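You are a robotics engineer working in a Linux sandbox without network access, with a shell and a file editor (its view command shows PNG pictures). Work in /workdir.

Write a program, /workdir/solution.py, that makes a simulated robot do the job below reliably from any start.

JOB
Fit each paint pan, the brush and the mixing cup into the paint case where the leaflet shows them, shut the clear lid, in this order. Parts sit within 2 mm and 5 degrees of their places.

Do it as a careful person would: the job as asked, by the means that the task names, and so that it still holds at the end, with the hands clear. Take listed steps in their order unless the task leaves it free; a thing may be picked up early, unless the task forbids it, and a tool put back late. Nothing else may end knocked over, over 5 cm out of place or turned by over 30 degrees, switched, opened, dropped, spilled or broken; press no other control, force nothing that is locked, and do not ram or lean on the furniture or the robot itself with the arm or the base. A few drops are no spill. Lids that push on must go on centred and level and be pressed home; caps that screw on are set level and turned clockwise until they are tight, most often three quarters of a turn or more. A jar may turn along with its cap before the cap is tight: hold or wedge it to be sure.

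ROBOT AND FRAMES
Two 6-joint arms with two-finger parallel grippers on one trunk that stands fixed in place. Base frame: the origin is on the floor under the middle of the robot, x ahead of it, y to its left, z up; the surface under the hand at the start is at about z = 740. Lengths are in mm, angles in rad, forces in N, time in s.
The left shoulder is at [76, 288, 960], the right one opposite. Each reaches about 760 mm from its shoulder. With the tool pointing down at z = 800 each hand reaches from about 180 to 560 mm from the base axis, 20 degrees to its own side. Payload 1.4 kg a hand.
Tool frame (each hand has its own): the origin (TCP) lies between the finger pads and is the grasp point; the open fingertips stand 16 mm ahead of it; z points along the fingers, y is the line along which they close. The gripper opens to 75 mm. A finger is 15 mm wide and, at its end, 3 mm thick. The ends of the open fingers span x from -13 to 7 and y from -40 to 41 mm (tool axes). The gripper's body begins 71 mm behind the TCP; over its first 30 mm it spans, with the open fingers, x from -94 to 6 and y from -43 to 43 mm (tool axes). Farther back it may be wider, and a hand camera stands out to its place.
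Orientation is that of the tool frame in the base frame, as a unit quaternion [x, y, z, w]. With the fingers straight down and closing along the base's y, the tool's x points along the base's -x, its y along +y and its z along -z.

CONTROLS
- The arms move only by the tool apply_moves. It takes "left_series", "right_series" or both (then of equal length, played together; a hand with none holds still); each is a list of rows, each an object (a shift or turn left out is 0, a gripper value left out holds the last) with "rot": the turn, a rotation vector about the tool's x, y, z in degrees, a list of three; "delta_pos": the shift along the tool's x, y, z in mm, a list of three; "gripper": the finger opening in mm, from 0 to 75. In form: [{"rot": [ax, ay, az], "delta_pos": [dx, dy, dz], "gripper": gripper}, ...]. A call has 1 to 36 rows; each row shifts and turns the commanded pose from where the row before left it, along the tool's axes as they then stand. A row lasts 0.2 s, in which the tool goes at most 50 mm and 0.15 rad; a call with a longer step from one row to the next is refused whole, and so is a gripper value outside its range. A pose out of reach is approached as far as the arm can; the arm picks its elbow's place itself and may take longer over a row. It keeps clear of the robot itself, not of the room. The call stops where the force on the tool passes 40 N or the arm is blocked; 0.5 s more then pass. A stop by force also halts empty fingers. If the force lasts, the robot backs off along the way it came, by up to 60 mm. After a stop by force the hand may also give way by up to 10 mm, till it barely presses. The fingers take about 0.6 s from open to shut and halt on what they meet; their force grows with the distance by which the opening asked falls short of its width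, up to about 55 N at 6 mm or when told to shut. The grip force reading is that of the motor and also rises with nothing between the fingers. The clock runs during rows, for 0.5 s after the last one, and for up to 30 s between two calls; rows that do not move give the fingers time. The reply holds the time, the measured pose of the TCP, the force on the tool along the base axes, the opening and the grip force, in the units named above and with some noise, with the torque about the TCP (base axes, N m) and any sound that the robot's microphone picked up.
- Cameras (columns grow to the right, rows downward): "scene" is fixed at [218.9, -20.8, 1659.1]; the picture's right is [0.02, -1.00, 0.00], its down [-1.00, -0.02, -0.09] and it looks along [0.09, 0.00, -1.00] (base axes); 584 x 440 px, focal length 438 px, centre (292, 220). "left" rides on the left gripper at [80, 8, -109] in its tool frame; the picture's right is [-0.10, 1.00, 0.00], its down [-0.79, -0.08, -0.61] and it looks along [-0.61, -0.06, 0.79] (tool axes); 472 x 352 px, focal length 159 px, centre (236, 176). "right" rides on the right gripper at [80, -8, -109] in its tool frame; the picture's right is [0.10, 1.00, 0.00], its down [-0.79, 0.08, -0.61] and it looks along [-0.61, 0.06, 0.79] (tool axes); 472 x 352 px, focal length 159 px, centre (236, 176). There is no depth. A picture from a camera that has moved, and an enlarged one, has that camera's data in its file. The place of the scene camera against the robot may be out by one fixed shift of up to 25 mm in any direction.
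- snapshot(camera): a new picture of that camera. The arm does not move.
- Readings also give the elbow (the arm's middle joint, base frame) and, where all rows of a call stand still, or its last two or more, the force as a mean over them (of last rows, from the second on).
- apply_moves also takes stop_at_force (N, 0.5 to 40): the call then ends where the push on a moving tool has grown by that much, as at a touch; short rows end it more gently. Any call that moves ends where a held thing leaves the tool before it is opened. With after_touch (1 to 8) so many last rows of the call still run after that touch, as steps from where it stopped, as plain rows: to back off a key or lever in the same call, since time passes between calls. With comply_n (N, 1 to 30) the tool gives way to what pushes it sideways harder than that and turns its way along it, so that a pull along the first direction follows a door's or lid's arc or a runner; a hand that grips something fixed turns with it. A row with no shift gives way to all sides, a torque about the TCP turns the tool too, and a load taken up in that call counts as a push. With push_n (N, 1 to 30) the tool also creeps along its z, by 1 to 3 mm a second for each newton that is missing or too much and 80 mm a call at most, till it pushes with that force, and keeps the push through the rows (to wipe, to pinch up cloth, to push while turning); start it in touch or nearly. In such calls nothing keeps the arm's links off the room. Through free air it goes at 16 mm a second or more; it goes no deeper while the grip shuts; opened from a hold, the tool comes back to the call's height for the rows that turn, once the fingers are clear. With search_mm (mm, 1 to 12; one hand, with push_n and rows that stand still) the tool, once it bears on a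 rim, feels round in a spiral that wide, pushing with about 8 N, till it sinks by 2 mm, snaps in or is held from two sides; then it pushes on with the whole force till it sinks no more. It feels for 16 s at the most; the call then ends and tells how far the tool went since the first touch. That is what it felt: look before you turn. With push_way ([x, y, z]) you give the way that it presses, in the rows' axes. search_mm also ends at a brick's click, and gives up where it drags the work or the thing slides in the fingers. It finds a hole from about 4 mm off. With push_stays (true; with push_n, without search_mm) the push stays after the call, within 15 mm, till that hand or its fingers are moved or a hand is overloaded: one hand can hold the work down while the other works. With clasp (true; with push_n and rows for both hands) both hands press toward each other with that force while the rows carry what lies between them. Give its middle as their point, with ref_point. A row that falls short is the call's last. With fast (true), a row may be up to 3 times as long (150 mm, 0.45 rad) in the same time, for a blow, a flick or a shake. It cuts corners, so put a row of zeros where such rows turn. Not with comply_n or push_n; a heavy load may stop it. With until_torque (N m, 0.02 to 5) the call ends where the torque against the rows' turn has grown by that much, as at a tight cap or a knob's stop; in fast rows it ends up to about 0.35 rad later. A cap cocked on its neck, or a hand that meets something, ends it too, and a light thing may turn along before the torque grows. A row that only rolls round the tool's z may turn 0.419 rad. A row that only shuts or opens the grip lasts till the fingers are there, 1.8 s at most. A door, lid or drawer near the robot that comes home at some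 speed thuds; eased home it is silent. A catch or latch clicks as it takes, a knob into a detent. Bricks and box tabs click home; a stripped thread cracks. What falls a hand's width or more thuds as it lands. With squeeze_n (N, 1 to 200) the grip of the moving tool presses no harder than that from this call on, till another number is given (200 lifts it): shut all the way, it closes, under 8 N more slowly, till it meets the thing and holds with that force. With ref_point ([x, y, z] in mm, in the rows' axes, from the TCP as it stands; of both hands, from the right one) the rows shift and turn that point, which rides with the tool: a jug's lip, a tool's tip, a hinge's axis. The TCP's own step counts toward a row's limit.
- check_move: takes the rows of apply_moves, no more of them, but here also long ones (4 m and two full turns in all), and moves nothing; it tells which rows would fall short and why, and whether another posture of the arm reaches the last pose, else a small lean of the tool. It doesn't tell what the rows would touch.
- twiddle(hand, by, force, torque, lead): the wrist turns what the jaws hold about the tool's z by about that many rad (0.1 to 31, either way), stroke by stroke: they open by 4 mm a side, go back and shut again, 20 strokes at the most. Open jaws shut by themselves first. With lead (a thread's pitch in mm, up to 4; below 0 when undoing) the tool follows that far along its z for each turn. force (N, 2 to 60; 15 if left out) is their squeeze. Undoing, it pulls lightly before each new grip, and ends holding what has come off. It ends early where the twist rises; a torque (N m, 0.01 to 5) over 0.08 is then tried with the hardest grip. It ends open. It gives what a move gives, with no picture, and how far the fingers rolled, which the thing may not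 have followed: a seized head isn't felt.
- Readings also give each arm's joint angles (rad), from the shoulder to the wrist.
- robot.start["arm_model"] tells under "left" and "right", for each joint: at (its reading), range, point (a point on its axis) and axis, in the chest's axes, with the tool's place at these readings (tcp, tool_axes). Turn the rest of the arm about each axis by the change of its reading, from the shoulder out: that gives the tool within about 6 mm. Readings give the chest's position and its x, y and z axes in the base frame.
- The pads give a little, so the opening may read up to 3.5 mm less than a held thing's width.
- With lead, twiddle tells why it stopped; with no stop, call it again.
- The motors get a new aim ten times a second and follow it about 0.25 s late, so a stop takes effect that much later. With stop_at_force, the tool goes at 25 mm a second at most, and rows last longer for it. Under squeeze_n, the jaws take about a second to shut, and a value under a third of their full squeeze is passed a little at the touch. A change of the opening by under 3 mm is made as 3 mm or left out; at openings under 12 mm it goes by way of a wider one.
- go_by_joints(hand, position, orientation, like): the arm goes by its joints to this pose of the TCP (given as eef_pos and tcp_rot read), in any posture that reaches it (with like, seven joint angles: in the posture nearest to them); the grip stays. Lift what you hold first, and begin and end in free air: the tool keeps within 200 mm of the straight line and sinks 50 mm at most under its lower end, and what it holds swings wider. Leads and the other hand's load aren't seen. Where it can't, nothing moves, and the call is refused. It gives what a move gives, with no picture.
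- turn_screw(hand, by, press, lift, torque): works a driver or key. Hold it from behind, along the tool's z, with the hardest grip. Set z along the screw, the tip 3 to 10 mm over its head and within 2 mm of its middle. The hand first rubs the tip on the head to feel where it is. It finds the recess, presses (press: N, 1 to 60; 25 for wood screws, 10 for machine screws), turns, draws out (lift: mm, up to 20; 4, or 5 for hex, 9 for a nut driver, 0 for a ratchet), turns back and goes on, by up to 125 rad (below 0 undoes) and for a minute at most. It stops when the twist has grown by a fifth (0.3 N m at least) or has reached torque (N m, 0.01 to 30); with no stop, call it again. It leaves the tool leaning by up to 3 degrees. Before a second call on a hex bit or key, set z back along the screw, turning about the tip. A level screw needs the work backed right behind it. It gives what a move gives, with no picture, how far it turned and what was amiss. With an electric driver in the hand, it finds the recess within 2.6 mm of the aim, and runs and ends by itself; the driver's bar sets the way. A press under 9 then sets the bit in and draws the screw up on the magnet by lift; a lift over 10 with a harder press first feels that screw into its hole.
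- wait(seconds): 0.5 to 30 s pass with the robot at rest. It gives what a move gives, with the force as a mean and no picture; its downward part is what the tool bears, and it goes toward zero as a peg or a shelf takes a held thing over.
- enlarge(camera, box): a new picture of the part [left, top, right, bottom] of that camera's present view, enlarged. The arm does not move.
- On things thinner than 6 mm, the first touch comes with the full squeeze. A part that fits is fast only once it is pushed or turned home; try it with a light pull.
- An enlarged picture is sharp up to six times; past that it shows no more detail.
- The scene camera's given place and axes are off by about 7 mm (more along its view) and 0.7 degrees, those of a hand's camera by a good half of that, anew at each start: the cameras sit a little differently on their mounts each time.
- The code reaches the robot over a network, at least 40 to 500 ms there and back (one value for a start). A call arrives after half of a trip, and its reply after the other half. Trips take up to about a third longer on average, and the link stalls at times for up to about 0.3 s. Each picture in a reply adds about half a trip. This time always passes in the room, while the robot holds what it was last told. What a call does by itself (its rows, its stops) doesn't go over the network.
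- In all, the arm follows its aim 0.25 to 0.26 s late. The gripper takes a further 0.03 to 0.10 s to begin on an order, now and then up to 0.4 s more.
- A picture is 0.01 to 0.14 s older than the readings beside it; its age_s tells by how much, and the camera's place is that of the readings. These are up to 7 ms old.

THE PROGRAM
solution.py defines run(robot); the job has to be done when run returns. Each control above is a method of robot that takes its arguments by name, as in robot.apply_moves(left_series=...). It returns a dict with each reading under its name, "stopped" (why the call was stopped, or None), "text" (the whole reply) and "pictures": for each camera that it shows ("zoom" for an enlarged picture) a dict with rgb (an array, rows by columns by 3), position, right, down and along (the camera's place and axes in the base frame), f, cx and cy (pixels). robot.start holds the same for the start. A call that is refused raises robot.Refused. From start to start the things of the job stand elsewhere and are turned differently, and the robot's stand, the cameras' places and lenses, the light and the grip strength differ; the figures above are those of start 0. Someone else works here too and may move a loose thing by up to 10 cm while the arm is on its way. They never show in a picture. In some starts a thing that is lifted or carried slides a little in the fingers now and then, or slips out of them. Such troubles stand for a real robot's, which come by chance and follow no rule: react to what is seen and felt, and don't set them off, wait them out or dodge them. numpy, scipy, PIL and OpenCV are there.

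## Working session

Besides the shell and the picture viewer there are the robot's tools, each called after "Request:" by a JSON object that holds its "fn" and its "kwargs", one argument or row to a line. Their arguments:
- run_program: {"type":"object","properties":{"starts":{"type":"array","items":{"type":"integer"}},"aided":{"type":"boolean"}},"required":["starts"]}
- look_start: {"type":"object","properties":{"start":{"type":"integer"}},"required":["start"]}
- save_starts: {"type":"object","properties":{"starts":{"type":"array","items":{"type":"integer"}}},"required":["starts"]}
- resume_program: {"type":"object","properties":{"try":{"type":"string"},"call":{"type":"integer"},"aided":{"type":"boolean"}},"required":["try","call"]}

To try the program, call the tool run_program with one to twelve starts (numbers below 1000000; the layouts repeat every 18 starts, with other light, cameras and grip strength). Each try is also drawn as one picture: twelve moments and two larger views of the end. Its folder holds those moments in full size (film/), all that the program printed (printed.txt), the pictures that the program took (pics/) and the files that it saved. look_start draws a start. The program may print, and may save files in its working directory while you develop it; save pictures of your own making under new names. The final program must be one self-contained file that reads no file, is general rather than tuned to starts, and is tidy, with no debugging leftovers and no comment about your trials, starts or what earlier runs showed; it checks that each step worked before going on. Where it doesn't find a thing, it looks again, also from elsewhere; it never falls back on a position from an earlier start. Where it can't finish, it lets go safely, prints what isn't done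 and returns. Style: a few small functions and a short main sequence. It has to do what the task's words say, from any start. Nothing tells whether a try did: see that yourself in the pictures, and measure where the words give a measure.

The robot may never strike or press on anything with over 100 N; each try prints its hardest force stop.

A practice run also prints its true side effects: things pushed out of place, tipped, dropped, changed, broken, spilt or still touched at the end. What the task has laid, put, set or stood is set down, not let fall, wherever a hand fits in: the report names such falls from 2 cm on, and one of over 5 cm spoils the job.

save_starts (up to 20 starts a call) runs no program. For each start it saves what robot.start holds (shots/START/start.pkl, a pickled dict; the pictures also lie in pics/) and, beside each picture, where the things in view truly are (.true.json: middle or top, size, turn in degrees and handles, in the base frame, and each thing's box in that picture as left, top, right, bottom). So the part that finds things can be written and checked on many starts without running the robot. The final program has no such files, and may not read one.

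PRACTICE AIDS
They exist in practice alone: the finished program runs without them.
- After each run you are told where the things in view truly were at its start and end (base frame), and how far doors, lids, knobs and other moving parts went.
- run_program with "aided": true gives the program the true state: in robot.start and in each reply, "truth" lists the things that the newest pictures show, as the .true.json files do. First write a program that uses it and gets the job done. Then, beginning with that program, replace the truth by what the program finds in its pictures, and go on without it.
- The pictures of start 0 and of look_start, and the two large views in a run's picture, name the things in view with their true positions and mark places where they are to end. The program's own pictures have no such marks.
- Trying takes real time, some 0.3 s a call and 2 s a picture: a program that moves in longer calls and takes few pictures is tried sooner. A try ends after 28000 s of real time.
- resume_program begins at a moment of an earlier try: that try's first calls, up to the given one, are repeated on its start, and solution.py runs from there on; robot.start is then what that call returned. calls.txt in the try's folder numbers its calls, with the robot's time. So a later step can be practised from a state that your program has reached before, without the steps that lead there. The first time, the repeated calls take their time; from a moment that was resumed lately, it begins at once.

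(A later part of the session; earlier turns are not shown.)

```bash
cd /workdir && cat src/1_geometry.py src/2_views.py src/3_things.py src/6_survey.py
```

```text
"""Fits the paint pans, the brush and the mixing cup into the paint case and shuts its lid.

Places are kept in the case's frame: origin in the middle of its rim, x toward the hinge, z up.
The case is also the target by which each hand camera corrects its arm's readings.
"""
import contextlib
import functools
import itertools
from typing import Callable, NamedTuple

import cv2
import numpy as np
from scipy.spatial.transform import Rotation

X, Y, Z = np.eye(3)
DEG = np.pi / 180
RANDOM = np.random.default_rng(0)


class Trouble(Exception):
    """A step that did not work."""


# ---------------------------------------------------------------- geometry

def norm(v):
    return float(np.linalg.norm(v))


def cross(a, b):
    return np.array([a[1] * b[2] - a[2] * b[1], a[2] * b[0] - a[0] * b[2], a[0] * b[1] - a[1] * b[0]])


def rot(vector):
    return cv2.Rodrigues(np.asarray(vector, float))[0]


def rotvec(R):
    return Rotation.from_matrix(R).as_rotvec()


def pose(p=(0, 0, 0), R=np.eye(3)):
    T = np.eye(4)
    T[:3, :3], T[:3, 3] = R, p
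    return T


def inv(T):
    return pose(-T[:3, :3].T @ T[:3, 3], T[:3, :3].T)


def put(T, points):
    return np.asarray(points, float) @ T[:3, :3].T + T[:3, 3]


def nudge(x):
    """The pose for a shift and a turn, given as six numbers."""
    return pose(x[:3], rot(x[3:6]))


def twist(T):
    return np.r_[T[:3, 3], rotvec(T[:3, :3])]


def spread(shift, height, tilt, yaw):
    """Covariance of a pose from its doubts in mm and degrees."""
    return np.diag(np.square([shift, shift, height, tilt * DEG, tilt * DEG, yaw * DEG]))


def wrap(angle, period=2 * np.pi):
    return (angle + period / 2) % period - period / 2


def angle_about(axis, a, b):
    return np.arctan2(axis @ cross(a, b), a @ b - (axis @ a) * (axis @ b))


def heading(T):
    return np.arctan2(T[1, 0], T[0, 0])


def level(T, pivot=0.0):
    """The pose set upright about the point at this height on its axis."""
    return pose(put(T, pivot * Z) - pivot * Z, rot(Z * heading(T)))


def grid(xs, ys, zs):
    return np.array(list(itertools.product(xs, ys, zs)), float)


def downward(yaw=0.0, lean=0.0):
    """Tool axes: fingers down, turned by yaw, then leaning about the line along which they close."""
    return rot(Z * yaw) @ rot(-Y * lean) @ np.diag([-1.0, 1.0, -1.0])


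class Chain:
    """Kinematics of one arm in the base frame."""
    JOINTS = [0, 1, 3, 4, 5, 6]

    def __init__(self, model, chest):
        self.at = np.array(model["at"])[self.JOINTS]
        self.range = np.array(model["range"])[self.JOINTS]
        self.point = np.array(model["point"])[self.JOINTS] + chest
        self.axis = np.array([np.divide(model["axis"][j], norm(model["axis"][j])) for j in self.JOINTS])
        self.tool = pose(np.add(model["tcp"], chest), Rotation.from_matrix(np.transpose(model["tool_axes"])).as_matrix())
        self.wrist = self.point[5] + self.axis[5] * ((self.point[4] - self.point[5]) @ self.axis[5])

    def links(self, q):
        turns = (rot(a * d) for a, d in zip(self.axis, q - self.at))
        return list(itertools.accumulate((pose(p - R @ p, R) for p, R in zip(self.point, turns)), np.matmul))

    def forward(self, q):
        return self.links(q)[-1] @ self.tool

    def jacobian(self, q):
        links = self.links(q)
        tcp = put(links[-1], self.tool[:3, 3])
        axes = [L[:3, :3] @ a for L, a in zip(links, self.axis)]
        return np.array([np.r_[cross(a, tcp - put(L, p)), a] for L, a, p in zip(links, axes, self.point)]).T

    def solve(self, T):
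        """Joint angles for a tool pose, or None where the arm is too short."""
        a, p, n = self.axis, self.point, self.axis[1]
        M = T @ inv(self.tool)
        wrist = put(M, self.wrist)
        waist = angle_about(a[0], self.wrist - p[0], wrist - p[0])
        back = rot(-a[0] * waist)
        wrist, R = back @ (wrist - p[0]) + p[0], back @ M[:3, :3]
        c, s = n @ a[5], n @ cross(a[4], a[5])
        swing = np.sign(s) * np.arcsin(np.clip(n @ R @ a[5] / np.hypot(c, s), -1, 1)) - np.arctan(c / s)
        pitch = angle_about(n, rot(a[4] * swing) @ a[5], R @ a[5])
        span = wrist - rot(n * pitch) @ (self.wrist - p[3]) - p[1]
        upper, fore = p[2] - p[1], p[3] - p[2]
        cosine = (span @ span - upper @ upper - fore @ fore) / (2 * norm(upper) * norm(fore))
        if abs(cosine) >= 1:
            return None
        bend = angle_about(n, upper, fore)
        elbow = np.sign(bend) * np.arccos(cosine) - bend
        shoulder = angle_about(n, upper + rot(n * elbow) @ fore, span)
        roll = angle_about(a[5], a[4], (rot(n * pitch) @ rot(a[4] * swing)).T @ R @ a[4])
        middle = self.range.mean(1)
        return middle + wrap(self.at + [waist, shoulder, elbow, pitch - shoulder - elbow, swing, roll] - middle)


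# ---------------------------------------------------------------- pictures

def edge(a, b, dark, step=2.0, trim=1.5):
    """Rows of point, direction and way to the dark side along a straight edge."""
    a, d = np.array(a, float), np.subtract(b, a)
    shares = np.linspace(trim, norm(d) - trim, max(2, int(norm(d) / step))) / norm(d)
    return np.array([[a + s * d, d / norm(d), dark] for s in shares])


def frame(x0, x1, y0, y1, z, sign, step=2.0):
    """Edges of a level rectangle that is bright inside (sign 1) or outside (-1)."""
    return np.concatenate([edge((x, y0, z), (x, y1, z), s * sign * X, step) for x, s in ((x0, -1), (x1, 1))]
                          + [edge((x0, y, z), (x1, y, z), s * sign * Y, step) for y, s in ((y0, -1), (y1, 1))])


def ring(centre, radius, sign, n=48):
    angles = np.arange(n) * 2 * np.pi / n
    out = np.column_stack([np.cos(angles), np.sin(angles), np.zeros(n)])
    return np.stack([centre + radius * out, np.cross(Z, out), sign * out], 1)


def sample(image, uv, outside=0):
    return cv2.remap(image, uv.astype("f4"), None, cv2.INTER_LINEAR, borderValue=outside)


class View:
    """A picture with its camera's pose, and a mask of what in it is not hidden."""

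    def __init__(self, picture, camera):
        self.rgb, self.camera = cv2.GaussianBlur(picture["rgb"].astype("f4"), (0, 0), 0.6), camera
        self.f, self.centre = picture["f"], np.array([picture["cx"], picture["cy"]]) - 0.5
        self.free = np.ones(self.rgb.shape[:2], "f4")
        self.free[:3] = self.free[-3:] = self.free[:, :3] = self.free[:, -3:] = 0
        r, g, b = self.rgb.transpose(2, 0, 1)
        self.light = (r + g + b + 30) / 200
        self.tone = {"white": self.rgb.min(2), "teal": g + b - 2 * r, "red": 2 * r - g - b,
                     "blue": 2 * (b - r) / self.light, "purple": 2.5 * (np.minimum(r, b) - g) / self.light}

    def pixels(self, points):
        P = put(inv(self.camera), points)
        return self.f * P[..., :2] / np.maximum(P[..., 2:], 1.0) + self.centre

    def scale(self, point):
        return self.f / norm(self.camera[:3, 3] - point)

    def colours(self, points):
        return sample(self.rgb, self.pixels(points).reshape(1, -1, 2)).reshape(np.shape(points))

    def on_plane(self, uv, z):
        rays = np.column_stack([(np.atleast_2d(uv) - self.centre) / self.f, np.ones(len(np.atleast_2d(uv)))])
        rays = rays @ self.camera[:3, :3].T
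        return self.camera[:3, 3] + rays * ((z - self.camera[2, 3]) / np.minimum(rays[:, 2:], -1e-3))

    def shows(self, points, free=None):
        return sample(self.free if free is None else free, self.pixels(points)[None])[0] > 0.99

    def without(self, bodies, free=None):
        """The mask less what these convex bodies cover."""
        free = (self.free if free is None else free).copy()
        for points in bodies:
            ahead = points[put(inv(self.camera), points)[:, 2] > 8]
            if len(ahead) > 2:
                cv2.fillConvexPoly(free, cv2.convexHull(self.pixels(ahead).round().astype("i4")), 0)
        return free

    def steps(self, tone, T, edges, reach, free):
        """For each edge point the picture's normal and how far off the step from bright to dark lies."""
        P = put(T, edges[:, 0])
        uv = self.pixels(P)
        along = self.pixels(P + 0.1 * edges[:, 1] @ T[:3, :3].T) - uv
        along /= np.maximum(np.linalg.norm(along, axis=1), 1e-9)[:, None]
        n = along[:, ::-1] * [1, -1]
        n *= np.sign(((self.pixels(P + 0.1 * edges[:, 2] @ T[:3, :3].T) - uv) * n).sum(1))[:, None]
        ks = np.arange(-int(reach) - 2, int(reach) + 3)
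        line = uv[:, None] + ks[None, :, None] * n[:, None]
        profile = sum(sample(self.tone[tone], line + s * along[:, None]) for s in (-1, 0, 1)) / 3
        slope = (profile[:, :-2] - profile[:, 2:]) / 2
        mid = slope[:, 1:-1]
        peak = (mid >= slope[:, :-2]) & (mid >= slope[:, 2:]) & (mid > 4)
        i, k = np.arange(len(P)), np.argmax(peak * mid * np.exp(-(ks[2:-2] / reach) ** 2), 1)
        a, b, c = slope[i, k], slope[i, k + 1], slope[i, k + 2]
        offset = ks[k + 2] + 0.5 * (a - c) / np.minimum(a - 2 * b + c, -1e-6)
        seen = self.shows(P, free)
        return n[seen], np.where(peak[i, k], offset, 99.0)[seen], edges[seen, 0]

    def fit(self, tone, guess, edges, doubt, reaches, start=None, free=None):
        """Pose at which the edges lie on the picture's, the share of them that do, and its covariance."""
        x = np.r_[np.zeros(6) if start is None else twist(inv(guess) @ start), 0.0]
        prior = np.diag([0, 0, 0, 0, 0, 0, 20.0])
        prior[:6, :6] = np.linalg.inv(doubt)
        for reach in np.maximum(2, reaches):
            T = guess @ nudge(x)
            n, offset, points = self.steps(tone, T, edges(inv(T) @ self.camera[:, 3]), reach, free)
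            if len(n) < 16:
                return guess, 0.0, doubt
            uv = self.pixels(put(T, points))
            moved = [self.pixels(put(guess @ nudge(x[:6] + 1e-4 * d), points)) for d in np.eye(6)]
            J = np.column_stack([((m - uv) * n).sum(1) * 1e4 for m in moved] + [np.ones(len(n))])
            offset, step = offset - x[6], np.zeros(7)
            for k in range(2, 7):
                weight = (offset < 50) / (1 + ((offset - J @ step) * k / reach) ** 2)
                information = (J.T * weight) @ J + prior
                step = np.linalg.solve(information, (J.T * weight) @ offset - prior @ x)
            x = x + step
        return guess @ nudge(x), np.mean(abs(offset - J @ step) < 1.0), np.linalg.inv(information)[:6, :6]

    def likely(self, image, guess, doubt, points, signs, free, n=2500):
        """The poses, best first, at which the picture's values at the points agree most with the signs."""
        xs, signs = RANDOM.multivariate_normal(np.zeros(6), doubt, n), signs - signs.mean()
        for k in range(5):
            turns = Rotation.from_rotvec(xs[:, 3:]).as_matrix()
            uv = self.pixels(put(guess, points @ turns.transpose(0, 2, 1) + xs[:, None, :3]))
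            values, seen = sample(image, uv), sample(free, uv)
            values = seen * (values - (values * seen).sum(1, keepdims=True) / (seen.sum(1, keepdims=True) + 1e-6))
            scores = values @ signs / (np.linalg.norm(values, axis=1) + 10) / norm(signs)
            order = np.argsort(-scores)[:n // 25]
            best, xs = xs[order], np.repeat(xs[order], 25, 0)
            xs[np.arange(len(xs)) % 25 > 0] += RANDOM.multivariate_normal(np.zeros(6), doubt / 3 ** (k + 1.5), len(best) * 24)
        return [guess @ nudge(x) for x in best], scores.max()


# ---------------------------------------------------------------- the paint set (mm)

TABLE, FLOOR = -16.0, -6.5
POCKETS = [pose([20.0, 98.0 - 28 * i, FLOOR], rot(Z * np.pi / 2)) for i in range(8)]
CUP_SEAT, BRUSH_SEAT = pose([-23.0, -86.0, FLOOR]), pose([-23.0, 28.0, 2.0], rot(-Z * np.pi / 2))
HOLLOWS = [(1.5, 38.5, P[1, 3] - 12.5, P[1, 3] + 12.5) for P in POCKETS] + [(-43, -4, -54, 110.5), (-43, -4, -110.5, -58)]
CASE_EDGES = np.concatenate([frame(*hollow, 0, -1, 2.5) for hollow in HOLLOWS] + [frame(-46, 46, -120, 120, 0, 1, 4)])
LID_OPEN, CATCH, TAB = 130 * DEG, 2.5 * DEG, (-102, 0, 8)
LABEL_EDGES = frame(-88, -58, 40, 110, 12.5, 1)
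COLOURS = {"red": (1.29, 0.42, 0.41), "orange": (1.5, 0.81, 0.38), "yellow": (1.58, 1.34, 0.38),
           "green": (0.43, 0.99, 0.54), "blue": (0.42, 0.61, 1.22), "purple": (0.76, 0.47, 0.99),
           "brown": (0.7, 0.5, 0.39), "black": (0.39, 0.38, 0.39), "cup": (0.28, 0.72, 0.72),
           "table": (1.0, 0.95, 0.85), "case": (0.52, 0.6, 0.72)}
PAINTS = list(COLOURS)[:8]
PARTS = PAINTS + ["brush", "cup"]

SHEET = pose(R=rot(-Y * 60 * DEG)) @ pose(5.5 * X)
DRAWING = SHEET @ pose([43.5, -126.4, 0], 0.575 * np.eye(3))
PRINTED = [(55, -70, 55, -183), (36, -68, 36, -185), (24, -68, 24, -185), (71, 73, 48, -17), (54, 80, 33, -5),
           (186, 180, 175, 120), (177, 187, 165, 130), (197, 82, 194, 55), (191, -54, 185, -80), (191, -120, 177, -183),
           (126, 121, 126, 111), (69, 160, 69, 130), (92, 195, 82, 165), (287, 195, 287, 60)]
BLANK = [(148, 195, 148, -195), (238, 195, 238, -195), (292, 40, 292, -195), (18, 195, 12, 150), (20, 100, 12, 20),
         (100, 90, 130, 85), (124, -5, 112, -42), (45, -44, 15, -36), (212, 165, 200, 120), (212, -135, 200, -185),
         (125, 178, 112, 145), (130, 50, 128, 10)]


def lid_pose(angle):
    return pose([48, 0, 0], rot(Y * angle))


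def pan_edges(eye, sunk=0.0):
    """The paint's outline: its foot on the sides that face the eye, its top on the others."""
    edges = frame(-10.5, 10.5, -16.5, 16.5, 14.0, -1, 1.0)
    edges[(edges[:, 2] * (eye[:3] - edges[:, 0])).sum(1) > 0, 0, 2] = 14.7
    return edges


def cup_edges(eye, sunk=0.0):
    """The outline: the foot (or where the ring hides it) toward the eye, the top beyond, and the flanks between them."""
    edges = ring(np.zeros(3), 16, 1, 60)
    edges[:, 0, 2] = np.where(edges[:, 2] @ eye[:3] > 16, 0.7 + sunk, 15.4)
    turns = np.arctan2(eye[1], eye[0]) + np.array([-1, 1]) * np.arccos(min(1, 16 / norm(eye[:2])))
    flanks = [edge(16 * out + sunk * Z, 16 * out + 16 * Z, out, 2 * norm(eye[:3]) / norm(eye[:2]), 2) for out in (rot(Z * t) @ X for t in turns)]
    return np.concatenate([edges, *flanks])


def brush_edges(eye, sunk=0.0):
    """The outline of the red handle."""
    toward = eye[:3] * [0, 1, 1] / norm(eye[1:3])
    side, rows = cross(X, toward), []
    for x in np.arange(-37.0, 78, 2):
        radius = np.interp(x, [-39, -25, 73, 79], [4.5, 5.97, 5.97, 4])
        rows += [[x * X + s * radius * side, X, s * side] for s in (-1, 1)]
    for a in np.linspace(-0.8, 0.8, 15):
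        rows.append([-39 * X + 4.5 * (toward * np.cos(a) + side * np.sin(a)), side, -X])
        rows.append([79 * X + 4 * (toward * np.cos(a) * np.sign(79 - eye[0]) + side * np.sin(a)), side, X])
    return np.array(rows)


class Grip(NamedTuple):
    """A manner of gripping: the hand's turn, the part's width that way, the corner that enters the seat first,
    where the fingertips are on the part, and the hand's lean."""
    turn: float
    width: float
    corner: tuple
    tip: tuple = (0, 0, 7.5)
    lean: float = 0

    @property
    def tool(self):
        return pose(self.tip + 7 * abs(np.sin(self.lean * DEG)) * Z, downward(self.turn * DEG, self.lean * DEG)) @ pose(-16 * Z)


class Kind(NamedTuple):
    """What is known of a kind of part, in its own frame; trust is how far a picture may change each number of its pose."""
    low: tuple
    high: tuple
    edges: Callable
    tone: str
    patch: np.ndarray
    trust: tuple
    turns: int
    squeeze: float
    grips: list

    def corners(self, T, margin=0.0):
        return put(T, grid(*zip(np.subtract(self.low, margin), np.add(self.high, margin))))


PAN = Kind((-12, -18, 0), (12, 18, 15), pan_edges, "white", grid([-6, 0, 6], [-10, 0, 10], [15]), (1,) * 6, 2, 20,
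           [Grip(*way, (0, 0, z)) for way in ((0, 36, (-18, 12, 0)), (90, 24, (-18, -12, 0))) for z in (7.5, 10.5)])
CUP = Kind((-16, -16, 0), (16, 16, 16), cup_edges, "teal", grid([-6, 0, 6], [-6, 0, 6], [12]), (1,) * 5 + (1e-3,), 12, 10,
           [Grip(0, 32, (-11.3, -11.3, 0), (0, 0, z)) for z in (7.5, 11)])
BRUSH = Kind((-79, -6, -6), (79, 6, 6), brush_edges, "red", grid(np.linspace(-30, 70, 9), [0], [0]),
             (1, 1, 0.2, 1e-3, 0.2, 1), 1, 20, [Grip(turn, 12, (0, 0, 0), (20, 0, -4)) for turn in (0, 180)])


def kind_of(name):
    return {"cup": CUP, "brush": BRUSH}.get(name, PAN)


def lying(kind, xy, yaw):
    return pose([*xy[:2], TABLE - kind.low[2]], rot(Z * yaw))


def colour_costs(colour):
    """How unlike each known colour this one is, whatever the shade it lies in."""
    miss = np.log(np.asarray(colour) + 0.15) - np.log(np.array(list(COLOURS.values())) + 0.15)
    return np.linalg.norm(miss - 0.6 * miss.mean(1, keepdims=True), axis=1)


def colour_name(view, kind, T, free):
    points = put(T, kind.patch)
    around = view.colours(ring(T[:3, 3], 40, 1)[:, 0]).mean(1)
    if not view.shows(points, free).any():
        return None
    colour = np.median(view.colours(points[view.shows(points, free)]), 0)
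    return list(COLOURS)[np.argmin(colour_costs(colour / max(np.percentile(around, 70), 60)))]


def refine(view, kind, guess, doubt, reach, free=None, sunk=0.0):
    """The part's pose by its edges, starting within reach mm of them, with its colour's name and the share that fit."""
    reaches = reach * view.scale(guess[:3, 3]) * np.array([1, 1, 0.6, 0.35, 0.2, 0.1, 0.1])
    doubt = doubt * np.outer(kind.trust, kind.trust)
    T, share, _ = view.fit(kind.tone, guess, lambda eye: kind.edges(eye, sunk), doubt, reaches, free=free)
    colour = colour_name(view, kind, T, free)
    return T, ("brush" if kind is BRUSH and colour == "red" else colour), share


def blobs(view, free, kind):
    """Poses at which patches of about the right size and tone lie on the table, the best fitting first."""
    levels, height, least, most = {
        PAN.tone: (-np.arange(30, 150, 10), -1.5, (17, 28), (25, 38)),
        CUP.tone: ((45, 70, 95), -8, (26, 28), (40, 70)),
        BRUSH.tone: ((60, 90, 120), -10, (8, 105), (26, 140))}[kind.tone]
    tone, found = view.tone[kind.tone] / (-1 if kind is PAN else view.light), []
    for level in levels:
        for outline in cv2.findContours(((tone > level) * (free > 0)).astype("u1"), cv2.RETR_LIST, cv2.CHAIN_APPROX_NONE)[0]:
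            if len(outline) >= 16:
                xy = view.on_plane(outline[:, 0], height)[:, :2].astype("f4")
                centre, size, turn = cv2.minAreaRect(xy)
                size = np.add(size, 0.7 / view.scale([*centre, 0]))
                if (least < np.sort(size)).all() and (np.sort(size) < most).all() and cv2.contourArea(xy) > 0.55 * size.prod():
                    yaw = turn * DEG + np.pi / 2 * ((size[0] > size[1]) != (kind is BRUSH))
                    found.append((norm(np.sort(size) - np.add(least, most) / 2), lying(kind, centre, yaw)))
    poses = []
    for _, T in sorted(found, key=lambda f: f[0]):
        if all(norm(T[:3, 3] - other[:3, 3]) > 12 for other in poses):
            poses.append(T)
    return poses


def bristles_first(view, T):
    """The brush's pose from that of its handle's middle: the dark end of the two is the bristles'."""
    def lightness(P):
        across = put(P, grid([-68, -65, -62], np.arange(-10, 11), [0]))
        row = sample(view.tone["white"], view.pixels(across)[None]).reshape(3, -1).mean(0) + 20
        return row[5:-5].min() / min(row[:2].mean(), row[-2:].mean()) if view.shows(across).all() else 0.78

    return min((T @ pose(R=rot(Z * turn)) @ pose(-20 * X) for turn in (0, np.pi)), key=lightness)


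def on_case(T):
    return (abs(T[:2, 3]) < (55, 129)).all()


def spot(view, free):
    """The parts that the view shows on the table or on the case, each as its name, pose and pixels to a mm."""
    found = {}
    for kind in (PAN, CUP, BRUSH):
        for T in blobs(view, free, kind):
            ray = view.camera[:3, 3] - T[:3, 3] - kind.high[2] * Z
            if ray[2] < 0.4 * norm(ray) or min(norm(T[:2, 3] - P[:2, 3]) for P in POCKETS) < 5:
                continue
            raised, doubt = pose(-TABLE * ray / ray[2]) @ T, spread(3, 1, 0.5, 5)
            if on_case(raised):
                T, ray, doubt = raised, ray @ T[:3, :3] / norm(ray), spread(3, 3, 5, 5)
                doubt[:3, :3] += 30 * np.outer(ray, ray)
            T, name, share = refine(view, kind, bristles_first(view, T) if kind is BRUSH else T, doubt, 4, free)
            if name in PARTS and kind_of(name) is kind and share > max(0.75, found.get(name, (0, 0))[1]):
                found[name] = (level(T, kind.high[2] / 2) if on_case(T) else lying(kind, T[:3, 3], heading(T)), share)
    return [(name, T, view.scale(T[:3, 3])) for name, (T, _) in found.items()]


def find_case(view, doubt, free):
    """Where the case seems to lie in a view whose camera pose is in doubt, with covariance, or None."""
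    scale = view.scale(np.zeros(3))
    starts, reach = [np.eye(4)], min(3 * np.sqrt(doubt[:3, :3].diagonal().max()), 6) + 1
    if reach > 6:
        inside = grid(np.linspace(-36, 33, 4), np.linspace(-102, 102, 9), [0])
        outside = np.r_[grid([-56, 58], np.linspace(-80, 80, 8), [0]), grid(np.linspace(-30, 30, 5), [-128, 128], [0])]
        signs = np.r_[np.ones(len(inside)), -np.ones(len(outside))]
        blue = cv2.GaussianBlur(view.tone["blue"], (0, 0), 5 * scale)
        starts = view.likely(blue, np.eye(4), doubt, np.r_[inside, outside], signs, free)[0][:60:2]
    best = (None, 0.0, None)
    for start in starts:
        reaches = reach * scale * np.array([1, 1, 0.7, 0.5, 0.3, 0.1, 0.1])
        best = max(best, view.fit("white", np.eye(4), lambda eye: CASE_EDGES, doubt, reaches, start, free), key=lambda f: f[1])
        if best[1] > 0.85:
            break
    enough = best[1] > 0.6 and view.shows(put(best[0], CASE_EDGES[:, 0]), free).sum() > 70
    return (best[0], best[2]) if enough else None


def find_lid(view):
    """The lid's angle by its purple label, or None."""
    inside = grid([-85, -73, -61], np.linspace(44, 106, 8), [12.5])
    outside = np.r_[grid([-93, -53], np.linspace(44, 106, 8), [12.5]), grid([-80, -66], [35, 115], [12.5])]
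    angles, scores = np.arange(0, 132) * DEG, []
    for angle in angles:
        a, b = (sample(view.tone["purple"], view.pixels(put(lid_pose(angle), points))[None])[0] for points in (inside, outside))
        scores.append(np.percentile(a, 35) - np.percentile(b, 75) + 0.2 * (a.mean() - b.mean()))
    T, share, _ = view.fit("purple", lid_pose(angles[np.argmax(scores)]), lambda eye: LABEL_EDGES,
                           np.diag(np.square([0.3, 1, 0.1, 1e-4, 4 * DEG, 1e-4])), (8, 5, 3, 2))
    return rotvec(T[:3, :3])[1] if max(scores) > 12 and share > 0.45 else None


def match_print(view, T, dark, blank, blur, doubt, n):
    """The leaflet's pose near T at which the picture is dark and blank at these points, and how well that agrees."""
    light = cv2.GaussianBlur(view.tone["white"], (0, 0), blur * view.scale(put(T, dark.mean(0))))
    poses, score = view.likely(light, T, doubt, np.r_[dark, blank], np.r_[-np.ones(len(dark)), np.ones(len(blank))], view.free, n)
    return poses[0], score


def find_leaflet(view):
    """The rough pose of the leaflet's foot, or None."""
    dark, blank = (put(SHEET, np.concatenate([edge((*s[:2], 0), (*s[2:], 0), Z, 8, 0)[:, 0] for s in strokes]))
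                   for strokes in (PRINTED, BLANK))
    T, _ = match_print(view, pose([150, 0, TABLE]), dark, blank, 5, spread(70, 2, 0.3, 8), 15000)
    T, score = match_print(view, T, dark, blank, 2, spread(3, 2, 0.4, 1), 1000)
    return T if score > 0.6 else None


def find_drawing(view, T):
    """The leaflet's exact pose by its drawing of the case from above, or None."""
    dark = put(DRAWING, grid([-38, -9, 7, 20, 33], [P[1, 3] for P in POCKETS], [0]))
    blank = put(DRAWING, np.r_[grid([-53, 58], range(-110, 111, 20), [0]), grid([-35, -12, 12, 35], [-118, 118], [0]),
                               grid([12, 28], range(-84, 85, 28), [0])])
    rough, _ = match_print(view, T, dark, blank, 1.5, spread(15, 3, 0.5, 3), 8000)
    edges = CASE_EDGES[abs(CASE_EDGES[:, 0, :2] / [46, 120]).max(1) < 1] @ DRAWING[:3, :3].T + np.outer(X, DRAWING[:3, 3])
    reaches = view.scale(put(T, DRAWING[:3, 3])) * np.array([4, 3, 2, 1, 1, 1])
    T, share, _ = view.fit("white", T, lambda eye: edges, spread(15, 3, 0.7, 3), reaches, rough)
    return T if share > 0.7 else None


def read_leaflet(view, T):
    """The colours drawn in the pockets, from left to right, or None unless each shows plainly."""
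    places = put(T @ DRAWING, np.array([P[:3, 3] * [1, 1, 0] + grid(range(-12, 13, 4), [-6, 0, 6], [0]) for P in POCKETS]))
    margins = put(T @ DRAWING, grid([-52, 75, 95], range(-110, 111, 20), [0]))
    if not view.shows(places.mean(1)).all() or not view.shows(margins).any():
        return None
    paper = np.median(view.colours(margins[view.shows(margins)]), 0)
    seen, known = 1.5 * np.percentile(view.colours(places), 30, axis=1) / paper, np.array([COLOURS[name] for name in PAINTS])
    seen, known = (colours - colours.min(1, keepdims=True) for colours in (seen, known))
    order = np.min([np.linalg.norm(seen[:, None] - veil * known, axis=2) for veil in (0.45, 0.6, 0.8, 1)], 0).argmin(1)
    return [PAINTS[i] for i in order] if len(set(order)) == len(PAINTS) else None


# ---------------------------------------------------------------- looking round

def survey(bench):
    """Calibrates both arms by the case, reads the leaflet and notes where the parts lie."""
    views = [view for arm in bench.arms for view in learn_arm(bench, arm)]
    for arm in sorted(bench.arms * 3, key=lambda arm: arm.parked):
        order = study_leaflet(bench, arm)
        if order:
            break
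    else:
        raise Trouble("the leaflet could not be read")
    bench.seats = {**dict(zip(order, POCKETS)), "brush": BRUSH_SEAT, "cup": CUP_SEAT}
    for view in views:
        bench.notice(view)
    for name in PARTS:
        with contextlib.suppress(Trouble):
            search(bench, name)


def learn_arm(bench, arm):
    """Looks at the case from three poses; returns the views."""
    arm.resume()
    views, fingers = [], [arm.picture(put(arm.tool(), 5 * Z), 60)]
    for distance in (260, 220, 180) * 4:
        view = bench.look(arm, CASE_EDGES[::12, 0], distance)
        if fingers:
            fingers.append(arm.picture(put(arm.tool(), 5 * Z), 60))
            fingers = [] if arm.measure_fingers(fingers) else fingers
            view.camera = arm.camera()
        views += [view] if not fingers and bench.calibrate(arm, view) else []
        if len(views) == 3:
            return views
    raise Trouble(f"the {arm.side} camera could not be matched to the case")


def study_leaflet(bench, arm):
    """Notes where the leaflet stands; returns the order of the colours in it, or None."""
    foot, facing = bench.leaflet, rot(-Y * 25 * DEG) @ Z
    if foot is None:
        sheet = put(pose([150, 0, TABLE]) @ SHEET, grid([20, 60, 120, 200], np.linspace(-200, 200, 7), [0]))
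        view = bench.look(arm, np.r_[sheet, CASE_EDGES[::25, 0]], 310, facing)
        foot = find_leaflet(view) if bench.calibrate(arm, view) else None
    else:
        view = bench.look(arm, np.r_[put(foot @ DRAWING, 1.3 * CASE_EDGES[::12, 0]), CASE_EDGES[::60, 0]], 260, facing)
        bench.calibrate(arm, view)
    if foot is None:
        return None
    close = arm.picture(put(foot, DRAWING[:3, 3]), 120)
    bench.leaflet = find_drawing(close, foot)
    if bench.leaflet is None:
        return None
    bench.notice(view)
    return read_leaflet(close, bench.leaflet)


def search(bench, name):
    """Looks over the table, outward from where the part was last seen or from the case, until it is found."""
    near = bench.last_seen.get(name, np.zeros(3))
    regions = [[*near[:2], TABLE]] * (name in bench.last_seen) + grid([-130, 20, 160], range(-400, 401, 160), [TABLE]).tolist()
    for centre in np.array(sorted(regions, key=lambda p: norm(p[:2] - near[:2]))):
        if name in bench.parts:
            return
        arm = min(bench.arms, key=lambda a: norm((centre + a.origin - a.chain.point[0])[:2]) + 120 * a.parked)
        with contextlib.suppress(Trouble):
            view = bench.look(arm, centre + grid([-80, 0, 80], [-90, 0, 90], [0]), 240)
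            bench.calibrate(arm, view)
            bench.notice(view, name)
            bench.notice(arm.picture(centre, 150), name)
    if name not in bench.parts:
        raise Trouble(f"the {name} part is not in sight")


def close_view(bench, arm, name, T):
    """An enlarged view of a part that is thought to have this pose."""
    view = arm.picture(put(T, kind_of(name).patch.mean(0) - 10 * Z), max(63, 2 * kind_of(name).high[0]))
    bench.calibrate(arm, view)
    return view


def examine(view, name, guess, doubt, afresh=False):
    """The part's pose near where it is thought to be, or None; afresh, its colour and its ends are checked too."""
    kind = kind_of(name)
    sunk = np.clip(-guess[2, 3], 0, -FLOOR) * (norm(guess[:2, 3] - CUP_SEAT[:2, 3]) < 5)
    shifts = grid(range(-20, 21, 4) if kind is BRUSH else (-4, 0, 4), (-4, 0, 4), [0])
    fits = [refine(view, kind, guess @ pose(shift), doubt, 3, sunk=sunk) for shift in shifts]
    fits = [(share - 0.08 * norm(T[:3, 3] - guess[:3, 3]) / max(kind.high), T) for T, seen, share in fits if seen == name or not afresh]
    share, T = max(fits, key=lambda fit: fit[0], default=(0, None))
    if share < 0.6:
        return None
    return bristles_first(view, T @ pose(20 * X)) if kind is BRUSH and afresh and not on_case(T) else T
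```

```bash
cd /workdir && cat mk.sh dev/e12.py dev/odd.sh dev/brief.sh dev/v.py dev/S.py; ls runs | tail -30; ls runs/029_start59 runs/029_start59/film
```

```text
#!/bin/sh
cd /workdir && cat src/[0-9]_*.py dev/hook.py $@ > solution.py && python -c "import ast;ast.parse(open('solution.py').read())" && wc -l solution.py
STATE["steps"] = True
import builtins
_logf = open("log.txt", "w")
def print(*a):
    builtins.print(*a, file=_logf, flush=True)
    if not str(a[0]).startswith("["): builtins.print(*a)
#!/bin/sh
# unusual events only
cd /workdir; dev/brief.sh $(cd runs; ls -d $1_*) | sed -E 's/( s){9,}/ s../; s/ <Done.*/ DONE/' | grep -vE ": h h s$|stage:$|^$" | cut -c1-170
#!/bin/sh
# one-line-per-event digest
for r in "$@"; do echo "== $r"; grep -E "MOVE|Try|Gave|Done|search|FAULT|Error|sight_held|in_seat|\] lid" $(ls runs/$r/log.txt runs/$r/printed.txt 2>/dev/null | head -1) | awk '
/MOVE/{printf "\n%s %s %s %s l%s t%s %s:", $1, $4, substr($5,1,1), $6, $9, $11, ($0 ~ /-> \[[^]]*-1[06]\.\]/) ? "stage" : ""; next}
/sight_held/{printf " h"; next} /in_seat/{printf " s"; next} /FAULT/{printf " FAULT"; next} /search/{printf " search"; next} /\] lid/{printf " lid %s", $4; next}
{printf " <%s>", $0} END{print ""}'; done
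exec(open("/workdir/dev/S.py").read())
L=load(sys.argv[1]); idx=eval(sys.argv[2]); ims=[]; sc=float(sys.argv[4]) if len(sys.argv)>4 else 1
for i in idx:
    l=L[i]; v=mkview(l); v.raw=v.raw.copy()
    v.raw[v.free<0.5]=(v.raw[v.free<0.5]*0.8+[30,0,0]).astype("u1")
    im=draw(v,CASE_EDGES[:,0],col=(255,0,255),sc=sc)
    if l.get("name"):
        T=l["part"] if l["part"] is not None else l["part_guess"]
        im=draw(v,put(T,kind_of(l["name"]).edges(inv(T)@v.camera[:,3])[::2,0]),im,sc=sc)
    ims.append(im)
montage(ims,int(sys.argv[3]),"view/m.png",labels=[f"{i+1} {L[i]['tag'].split('/')[-1]}" for i in idx])
import glob, sys, pickle, json
import numpy as np
src = "".join(open(f).read() for f in sorted(glob.glob("/workdir/src/[0-9]_*.py")))
exec(compile(src, "src", "exec"))
sys.path.insert(0, "/workdir/dev")
from lg import load, montage
np.set_printoptions(precision=2, suppress=True, linewidth=200)
def mkview(l):
    v = View(dict(rgb=l["rgb"], f=l["f"], cx=l["cx"], cy=l["cy"]), l["camera"].copy())
    tool = l["camera"] @ inv(l["guess"]) @ l["tool"]
    v.free = v.without([put(tool, b) for b in hand_bodies(l["opening"])])
    v.raw = l["rgb"]; v.hand = tool
    return v
def draw(v, pts, im=None, col=(0, 255, 0), sc=2):
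    if im is None: im = cv2.resize(v.raw, None, fx=sc, fy=sc, interpolation=cv2.INTER_CUBIC)
    for u in v.pixels(pts):
        u = (u + 0.5) * sc - 0.5
        if abs(u).max() < 5000: cv2.circle(im, (int(u[0] * 16), int(u[1] * 16)), 12, col, -1, cv2.LINE_AA, 4)
    return im
def rect(v, T, xs, ys, z, s=0.25, g=10):
    gx, gy = np.meshgrid(np.arange(*xs, s), np.arange(*ys, s), indexing="ij")
    r = sample(v.raw, v.pixels(put(T, np.stack([gx, gy, z + 0 * gx], -1))))
    if g:
        for x in range(xs[0], xs[1], g): r[int((x - xs[0]) / s), ::4] = (255, 0, 255)
        for y in range(ys[0], ys[1], g): r[::4, int((y - ys[0]) / s)] = (255, 0, 255)
    return r
def alltruth(s):
    out = {}
    for c in ("scene", "left", "right"):
        tr = json.load(open(f"/workdir/shots/{s}/pics/000_{c}.true.json"))
        tr = tr if isinstance(tr, list) else [v for v in tr.values() if isinstance(v, list)][0]
        for t in tr: out[t["name"]] = t
    c = out["paint case"]["centre"]; o = np.array([c[0], c[1], 756.])
    P = {}
    for n, t in out.items():
        if "yaw" in t: P[n.replace(" paint pan", "").replace("paint ", "").replace("mixing ", "")] = pose([t["centre"][0] - o[0], t["centre"][1] - o[1], -16], rot(Z * t["yaw"] * DEG))
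    return o, P
def scene(s):
    st = pickle.load(open(f"/workdir/shots/{s}/start.pkl", "rb")); p = st["pictures"]["scene"]
    o, P = alltruth(s)
    v = View(p, pose(-o) @ camera_pose(p)); v.raw = p["rgb"]
    T, _ = find_case(v, spread(25, 15, 2, 2), v.free); v.camera = inv(T) @ v.camera
    return v, o, P
def startview(s, cam):
    st = pickle.load(open(f"/workdir/shots/{s}/start.pkl", "rb")); p = st["pictures"][cam]
    o, P = alltruth(s)
    v = View(p, pose(-o) @ camera_pose(p)); v.raw = p["rgb"]
    if cam != "scene":
        tool = pose(-o) @ pose(st[cam + "_eef_pos"], Rotation.from_quat(st[cam + "_tcp_rot"]).as_matrix())
        v.free = v.without([put(tool, b) for b in hand_bodies(75)])
    T, _ = find_case(v, spread(25, 15, 2.5, 3), v.free); v.camera = inv(T) @ v.camera
    return v, o, P
def startviews():
    import os
    f = "/workdir/dev/sv.pkl"
    if not os.path.exists(f):
        out = []
        for s in range(18):
            for cam in ("scene", "left", "right"):
                v, o, P = startview(s, cam)
                out.append((s, cam, v.raw, v.f, v.centre, v.camera, v.free.astype("u1"), o, P))
        pickle.dump(out, open(f, "wb"))
    for s, cam, raw, f, c, T, free, o, P in pickle.load(open(f, "rb")):
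        v = View(dict(rgb=raw, f=f, cx=c[0] + .5, cy=c[1] + .5), T); v.raw = raw; v.free = free.astype("f4")
        yield s, cam, v, o, P
class Rb:
    class Refused(Exception): pass
LEAF = {3: (141, 90, 0), 5: (170, 0, 0), 7: (150, 92, 0), 13: (172, 0, 0), 16: (167, -22, 0), 17: (110, 92, -4)}
def fakebench(s):
    rb = Rb(); rb.start = pickle.load(open(f"/workdir/shots/{s}/start.pkl", "rb"))
    o, P = alltruth(s)
    g = globals(); fo = g["find_origin"]; g["find_origin"] = lambda r: o
    b = Bench(rb); g["find_origin"] = fo
    b.leaflet = P["leaflet"] @ pose(R=rot(Z * np.pi / 2)) @ pose([-99.5, 0, 0]) if "leaflet" in P else pose([*LEAF[s][:2], -16], rot(Z * LEAF[s][2] * DEG))
    b.parts = {n: lying(kind_of(n), P[n][:3, 3], heading(P[n])) for n in PARTS if n in P}
    b.seats = {**dict(zip(PAINTS, POCKETS)), "brush": BRUSH_SEAT, "cup": CUP_SEAT}
    return b
def next_move(bench, name):
    here = holds(bench, name, bench.parts[name])
    there = holds(bench, name, bench.seats[name], True)
    return here and (pair(name, here, best_of(there)) or detour(bench, name, here) or pair(name, here, there))
def show(b, m):
    G = m.source @ m.grip.tool
    room = b.room([m.name])
    direct = norm(m.target[:3, 3] - b.seats[m.name][:3, 3]) < 1
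    return f"{m.name}:{m.arm.side[0]} w{m.grip.width}{'h' if m.grip.tip[2] > 8 else ''} o{m.opening} l{m.grip.lean} g{room.hand_gap(G, m.opening):.0f}" + ("" if direct else f" STAGE{m.target[:2, 3].round()}")
025_start25
025_start27
025_start29
025_start30
026_start31
026_start32
026_start33
026_start34
027_start32
027_start33
028_start33
028_start36
028_start38
028_start40
028_start44
028_start46
028_start50
028_start53
029_start36
029_start55
029_start57
029_start59
029_start60
029_start61
029_start63
029_start65
029_start66
029_start67
029_start70
029_start71
runs/029_start59:
calls.txt
film
film.png
log.pkl
log.txt
pics
printed.txt
sends.pkl
solution.py

runs/029_start59/film:
00_0s.png
01_52s.png
02_112s.png
03_165s.png
04_242s.png
05_342s.png
06_539s.png
07_753s.png
08_937s.png
09_1098s.png
10_1349s.png
11_1553s.png
```

```bash
cd /workdir && cat dev/hook.py; grep -nE "^\[(59|6[0-6])[0-9]" runs/029_start59/log.txt | cut -c1-220 | head -40; awk '$0 ~ /./' runs/029_start59/calls.txt | grep -E "t ?= ?6[0-6][0-9]|\b6[0-6][0-9]\.[0-9]" | head -50 | cut -c1-200
```

```text
# ---- dev hooks
import pickle, time, traceback
np.set_printoptions(precision=2, suppress=True, linewidth=220, legacy="1.25")
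LOG = []
STATE = {}
_picture = Arm.picture
def _pic(self, at=None, half=80.0):
    v = _picture(self, at, half); STATE['arm'] = self
    tag = "/".join(f.name for f in traceback.extract_stack()[-4:-1])
    b = STATE.get("bench")
    LOG.append(dict(view=v, tag=tag, side=self.side, q=self.q.copy(), tool=self.tool(), guess=v.camera.copy(), opening=self.opening, t=self.reply["t"], truth=self.reply.get("truth"), mount=self.mount.copy(), fix=self.fix.copy(),
        parts=dict(b.parts), held=b.held, leaflet=b.leaflet, lid=b.lid, origin=b.origin))
    if len(LOG) > 14: pack(LOG[-15])
    return v
Arm.picture = _pic
_binit = Bench.__init__
def _bi(self, robot):
    _binit(self, robot); STATE["bench"] = self
Bench.__init__ = _bi
_vinit = View.__init__
def _vi(self, picture, camera):
    _vinit(self, picture, camera); self.raw = picture
View.__init__ = _vi
def pack(l):
    if "view" in l:
        v = l.pop("view")
        l.update(png=cv2.imencode(".jpg", np.ascontiguousarray(v.raw["rgb"][:, :, ::-1]), [cv2.IMWRITE_JPEG_QUALITY, 97, cv2.IMWRITE_JPEG_SAMPLING_FACTOR, 0x111111])[1], f=v.f, cx=v.raw["cx"], cy=v.raw["cy"], camera=v.camera)
    return l
def dump():
    pickle.dump([pack(l) for l in LOG], open("log.pkl", "wb")); pickle.dump(SENDS, open("sends.pkl", "wb"))
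SENDS = []
_travel = Arm.travel
def _tv(self, legs, learn=0.0, **o):
    q0, lag0 = self.q.copy(), {k: v.copy() for k, v in self.lag.items()}
    _travel(self, legs, learn, **o)
    tags = [f.name for f in traceback.extract_stack()[-4:-1]]; r = self.reply; b = STATE["bench"]
    SENDS.append(dict(side=self.side, tag="/".join(tags), q0=q0, goal=legs[-1][0], q=self.q.copy(), cmd=self.chain.solve(self.command), way=self.way.copy(), lag=lag0, t=r["t"],
                      W=np.r_[r[self.side + "_wrist_force"], r[self.side + "_torque"]], J=self.chain.jacobian(self.q), want=self.tool(legs[-1][0]), got=self.tool(), held=b.held))
    if STATE.get("steps") and ("slide_in" in tags[-2:] or "pick" in tags[-2:] and tags[-1] == "lower"):
        I = b.held[1] if b.held else np.eye(4)
        say("      ", tags[-1], "want", (self.tool(legs[-1][0]) @ I)[:3, 3].round(1), "got", ps(self.tool() @ I) if b.held else self.tool()[:3, 3].round(1), "F", r[self.side + "_wrist_force"])
Arm.travel = _tv
def truths(reply):
    tr = {t["name"].replace(" paint pan", "").replace("paint ", "").replace("mixing ", ""): t for t in reply.get("truth") or []}
    STATE.setdefault("truth", {}).update(tr); tr = STATE["truth"]
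    if "case" not in tr: return {}
    o = np.array([*tr["case"]["centre"][:2], 756])
    return {n: (np.array([*t["centre"][:2], t["foot_top_z"][0]]) - o, t["yaw"], t["tilt"]) for n, t in tr.items() if "yaw" in t}
def say(*a):
    b = STATE.get("bench")
    print(f"[{max(x.reply['t'] for x in b.arms):.0f}s #{len(LOG)}]" if b else "", *a)
_cal = Arm.calibrate
def _c(self, view, covered=()):
    g = view.camera; ok = _cal(self, view, covered)
    if STATE.get("verbose", 1) > 1 or not ok and traceback.extract_stack()[-4].name not in ("sight_loose", "carry") or norm((view.camera - g)[:3, 3]) > 4: say("  cal", self.side, ok, twist(view.camera @ inv(g)) * [1, 1, 1, 57, 57, 57])
    return ok
Arm.calibrate = _c
_mf = Arm.measure_fingers
def _m(self, views):
    m = self.mount[:3, 3].copy(); ok = _mf(self, views); say("  fingers", self.side, ok, self.mount[:3, 3] - m); return ok
Arm.measure_fingers = _m
_route = route
def route(*a):
    t = time.time(); r = _route(*a)
    if len(r) > 1: say("  route", len(r), [a[0].tool(s[-1])[:3, 3].round() for s in r], f"{time.time() - t:.1f}s")
    return r

def tr_of(name):
    b = STATE["bench"]
    for a in sorted(b.arms, key=lambda a: a.reply["t"]): tr = truths(a.reply)
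    t = tr.get(name)
    return t and f"true {t[0].round(1)} yaw {t[1]:.1f} tilt {t[2]:.1f}" or ""
def ps(T): return "None" if T is None else f"{T[:3, 3].round(1)} yaw {heading(T) / DEG:.1f} tilt {(T[:2, 2] / DEG).round(1)}"
_refine = refine
def refine(*a, **k):
    r = _refine(*a, **k); STATE.setdefault("shares", []).append(r[2]); return r
_examine = examine
def examine(view, name, guess, doubt, **k):
    STATE["shares"] = []; arm = STATE["arm"]
    T = _examine(view, name, guess, doubt, **k); LOG[-1].update(name=name, part_guess=guess, part=T, doubt=doubt)
    who = traceback.extract_stack()[-2].name
    say(f"   {who} {name}", ps(T), "| guess", guess[:3, 3].round(1) , f"sh {max(STATE['shares']):.2f} op {arm.opening:.1f}", tr_of(name)); return T
_carry = carry
def carry(bench, m):
    if m is None: return _carry(bench, m)
    say(f"MOVE {m.name} {m.arm.side} w{m.grip.width} o{m.opening} lean {m.grip.lean} tip {m.grip.tip[2]}", m.source[:3, 3].round(), "->", m.target[:3, 3].round(), round(heading(m.target) / DEG))
    return _carry(bench, m)
_sl = study_leaflet
def study_leaflet(bench, arm):
    o = _sl(bench, arm); say("leaflet", ps(bench.leaflet), o and " ".join(o)); return o
_la = lid_angle
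def lid_angle(bench, arm):
    a = _la(bench, arm); say("lid", round(a / DEG, 1), [t.get("now") for t in arm.reply.get("truth") or [] if "lid" in t["name"]]); return a
_se = search
def search(bench, name):
    if name not in bench.parts: say("search", name)
    _se(bench, name)
_run = run
def run(robot):
    try:
        truths(robot.start); _run(robot); say("end")
    finally:
        dump()
77:[654s #62]   cal right False [-0. -0. -0.  0.  0.  0.]
78:[662s #63]   cal right False [ 0. -0. -0.  0.  0.  0.]
200 601.1 s apply_moves
201 603.2 s apply_moves
202 605.5 s apply_moves
203 608.6 s apply_moves
204 611.9 s apply_moves
205 619.8 s apply_moves
206 620.2 s snapshot
207 628.7 s apply_moves
208 636.8 s apply_moves
209 639.4 s apply_moves
210 640.9 s apply_moves
211 649.6 s apply_moves
212 654.1 s apply_moves
213 654.5 s snapshot
214 662.1 s apply_moves
215 662.4 s snapshot
216 669.6 s apply_moves
217 669.9 s snapshot
```

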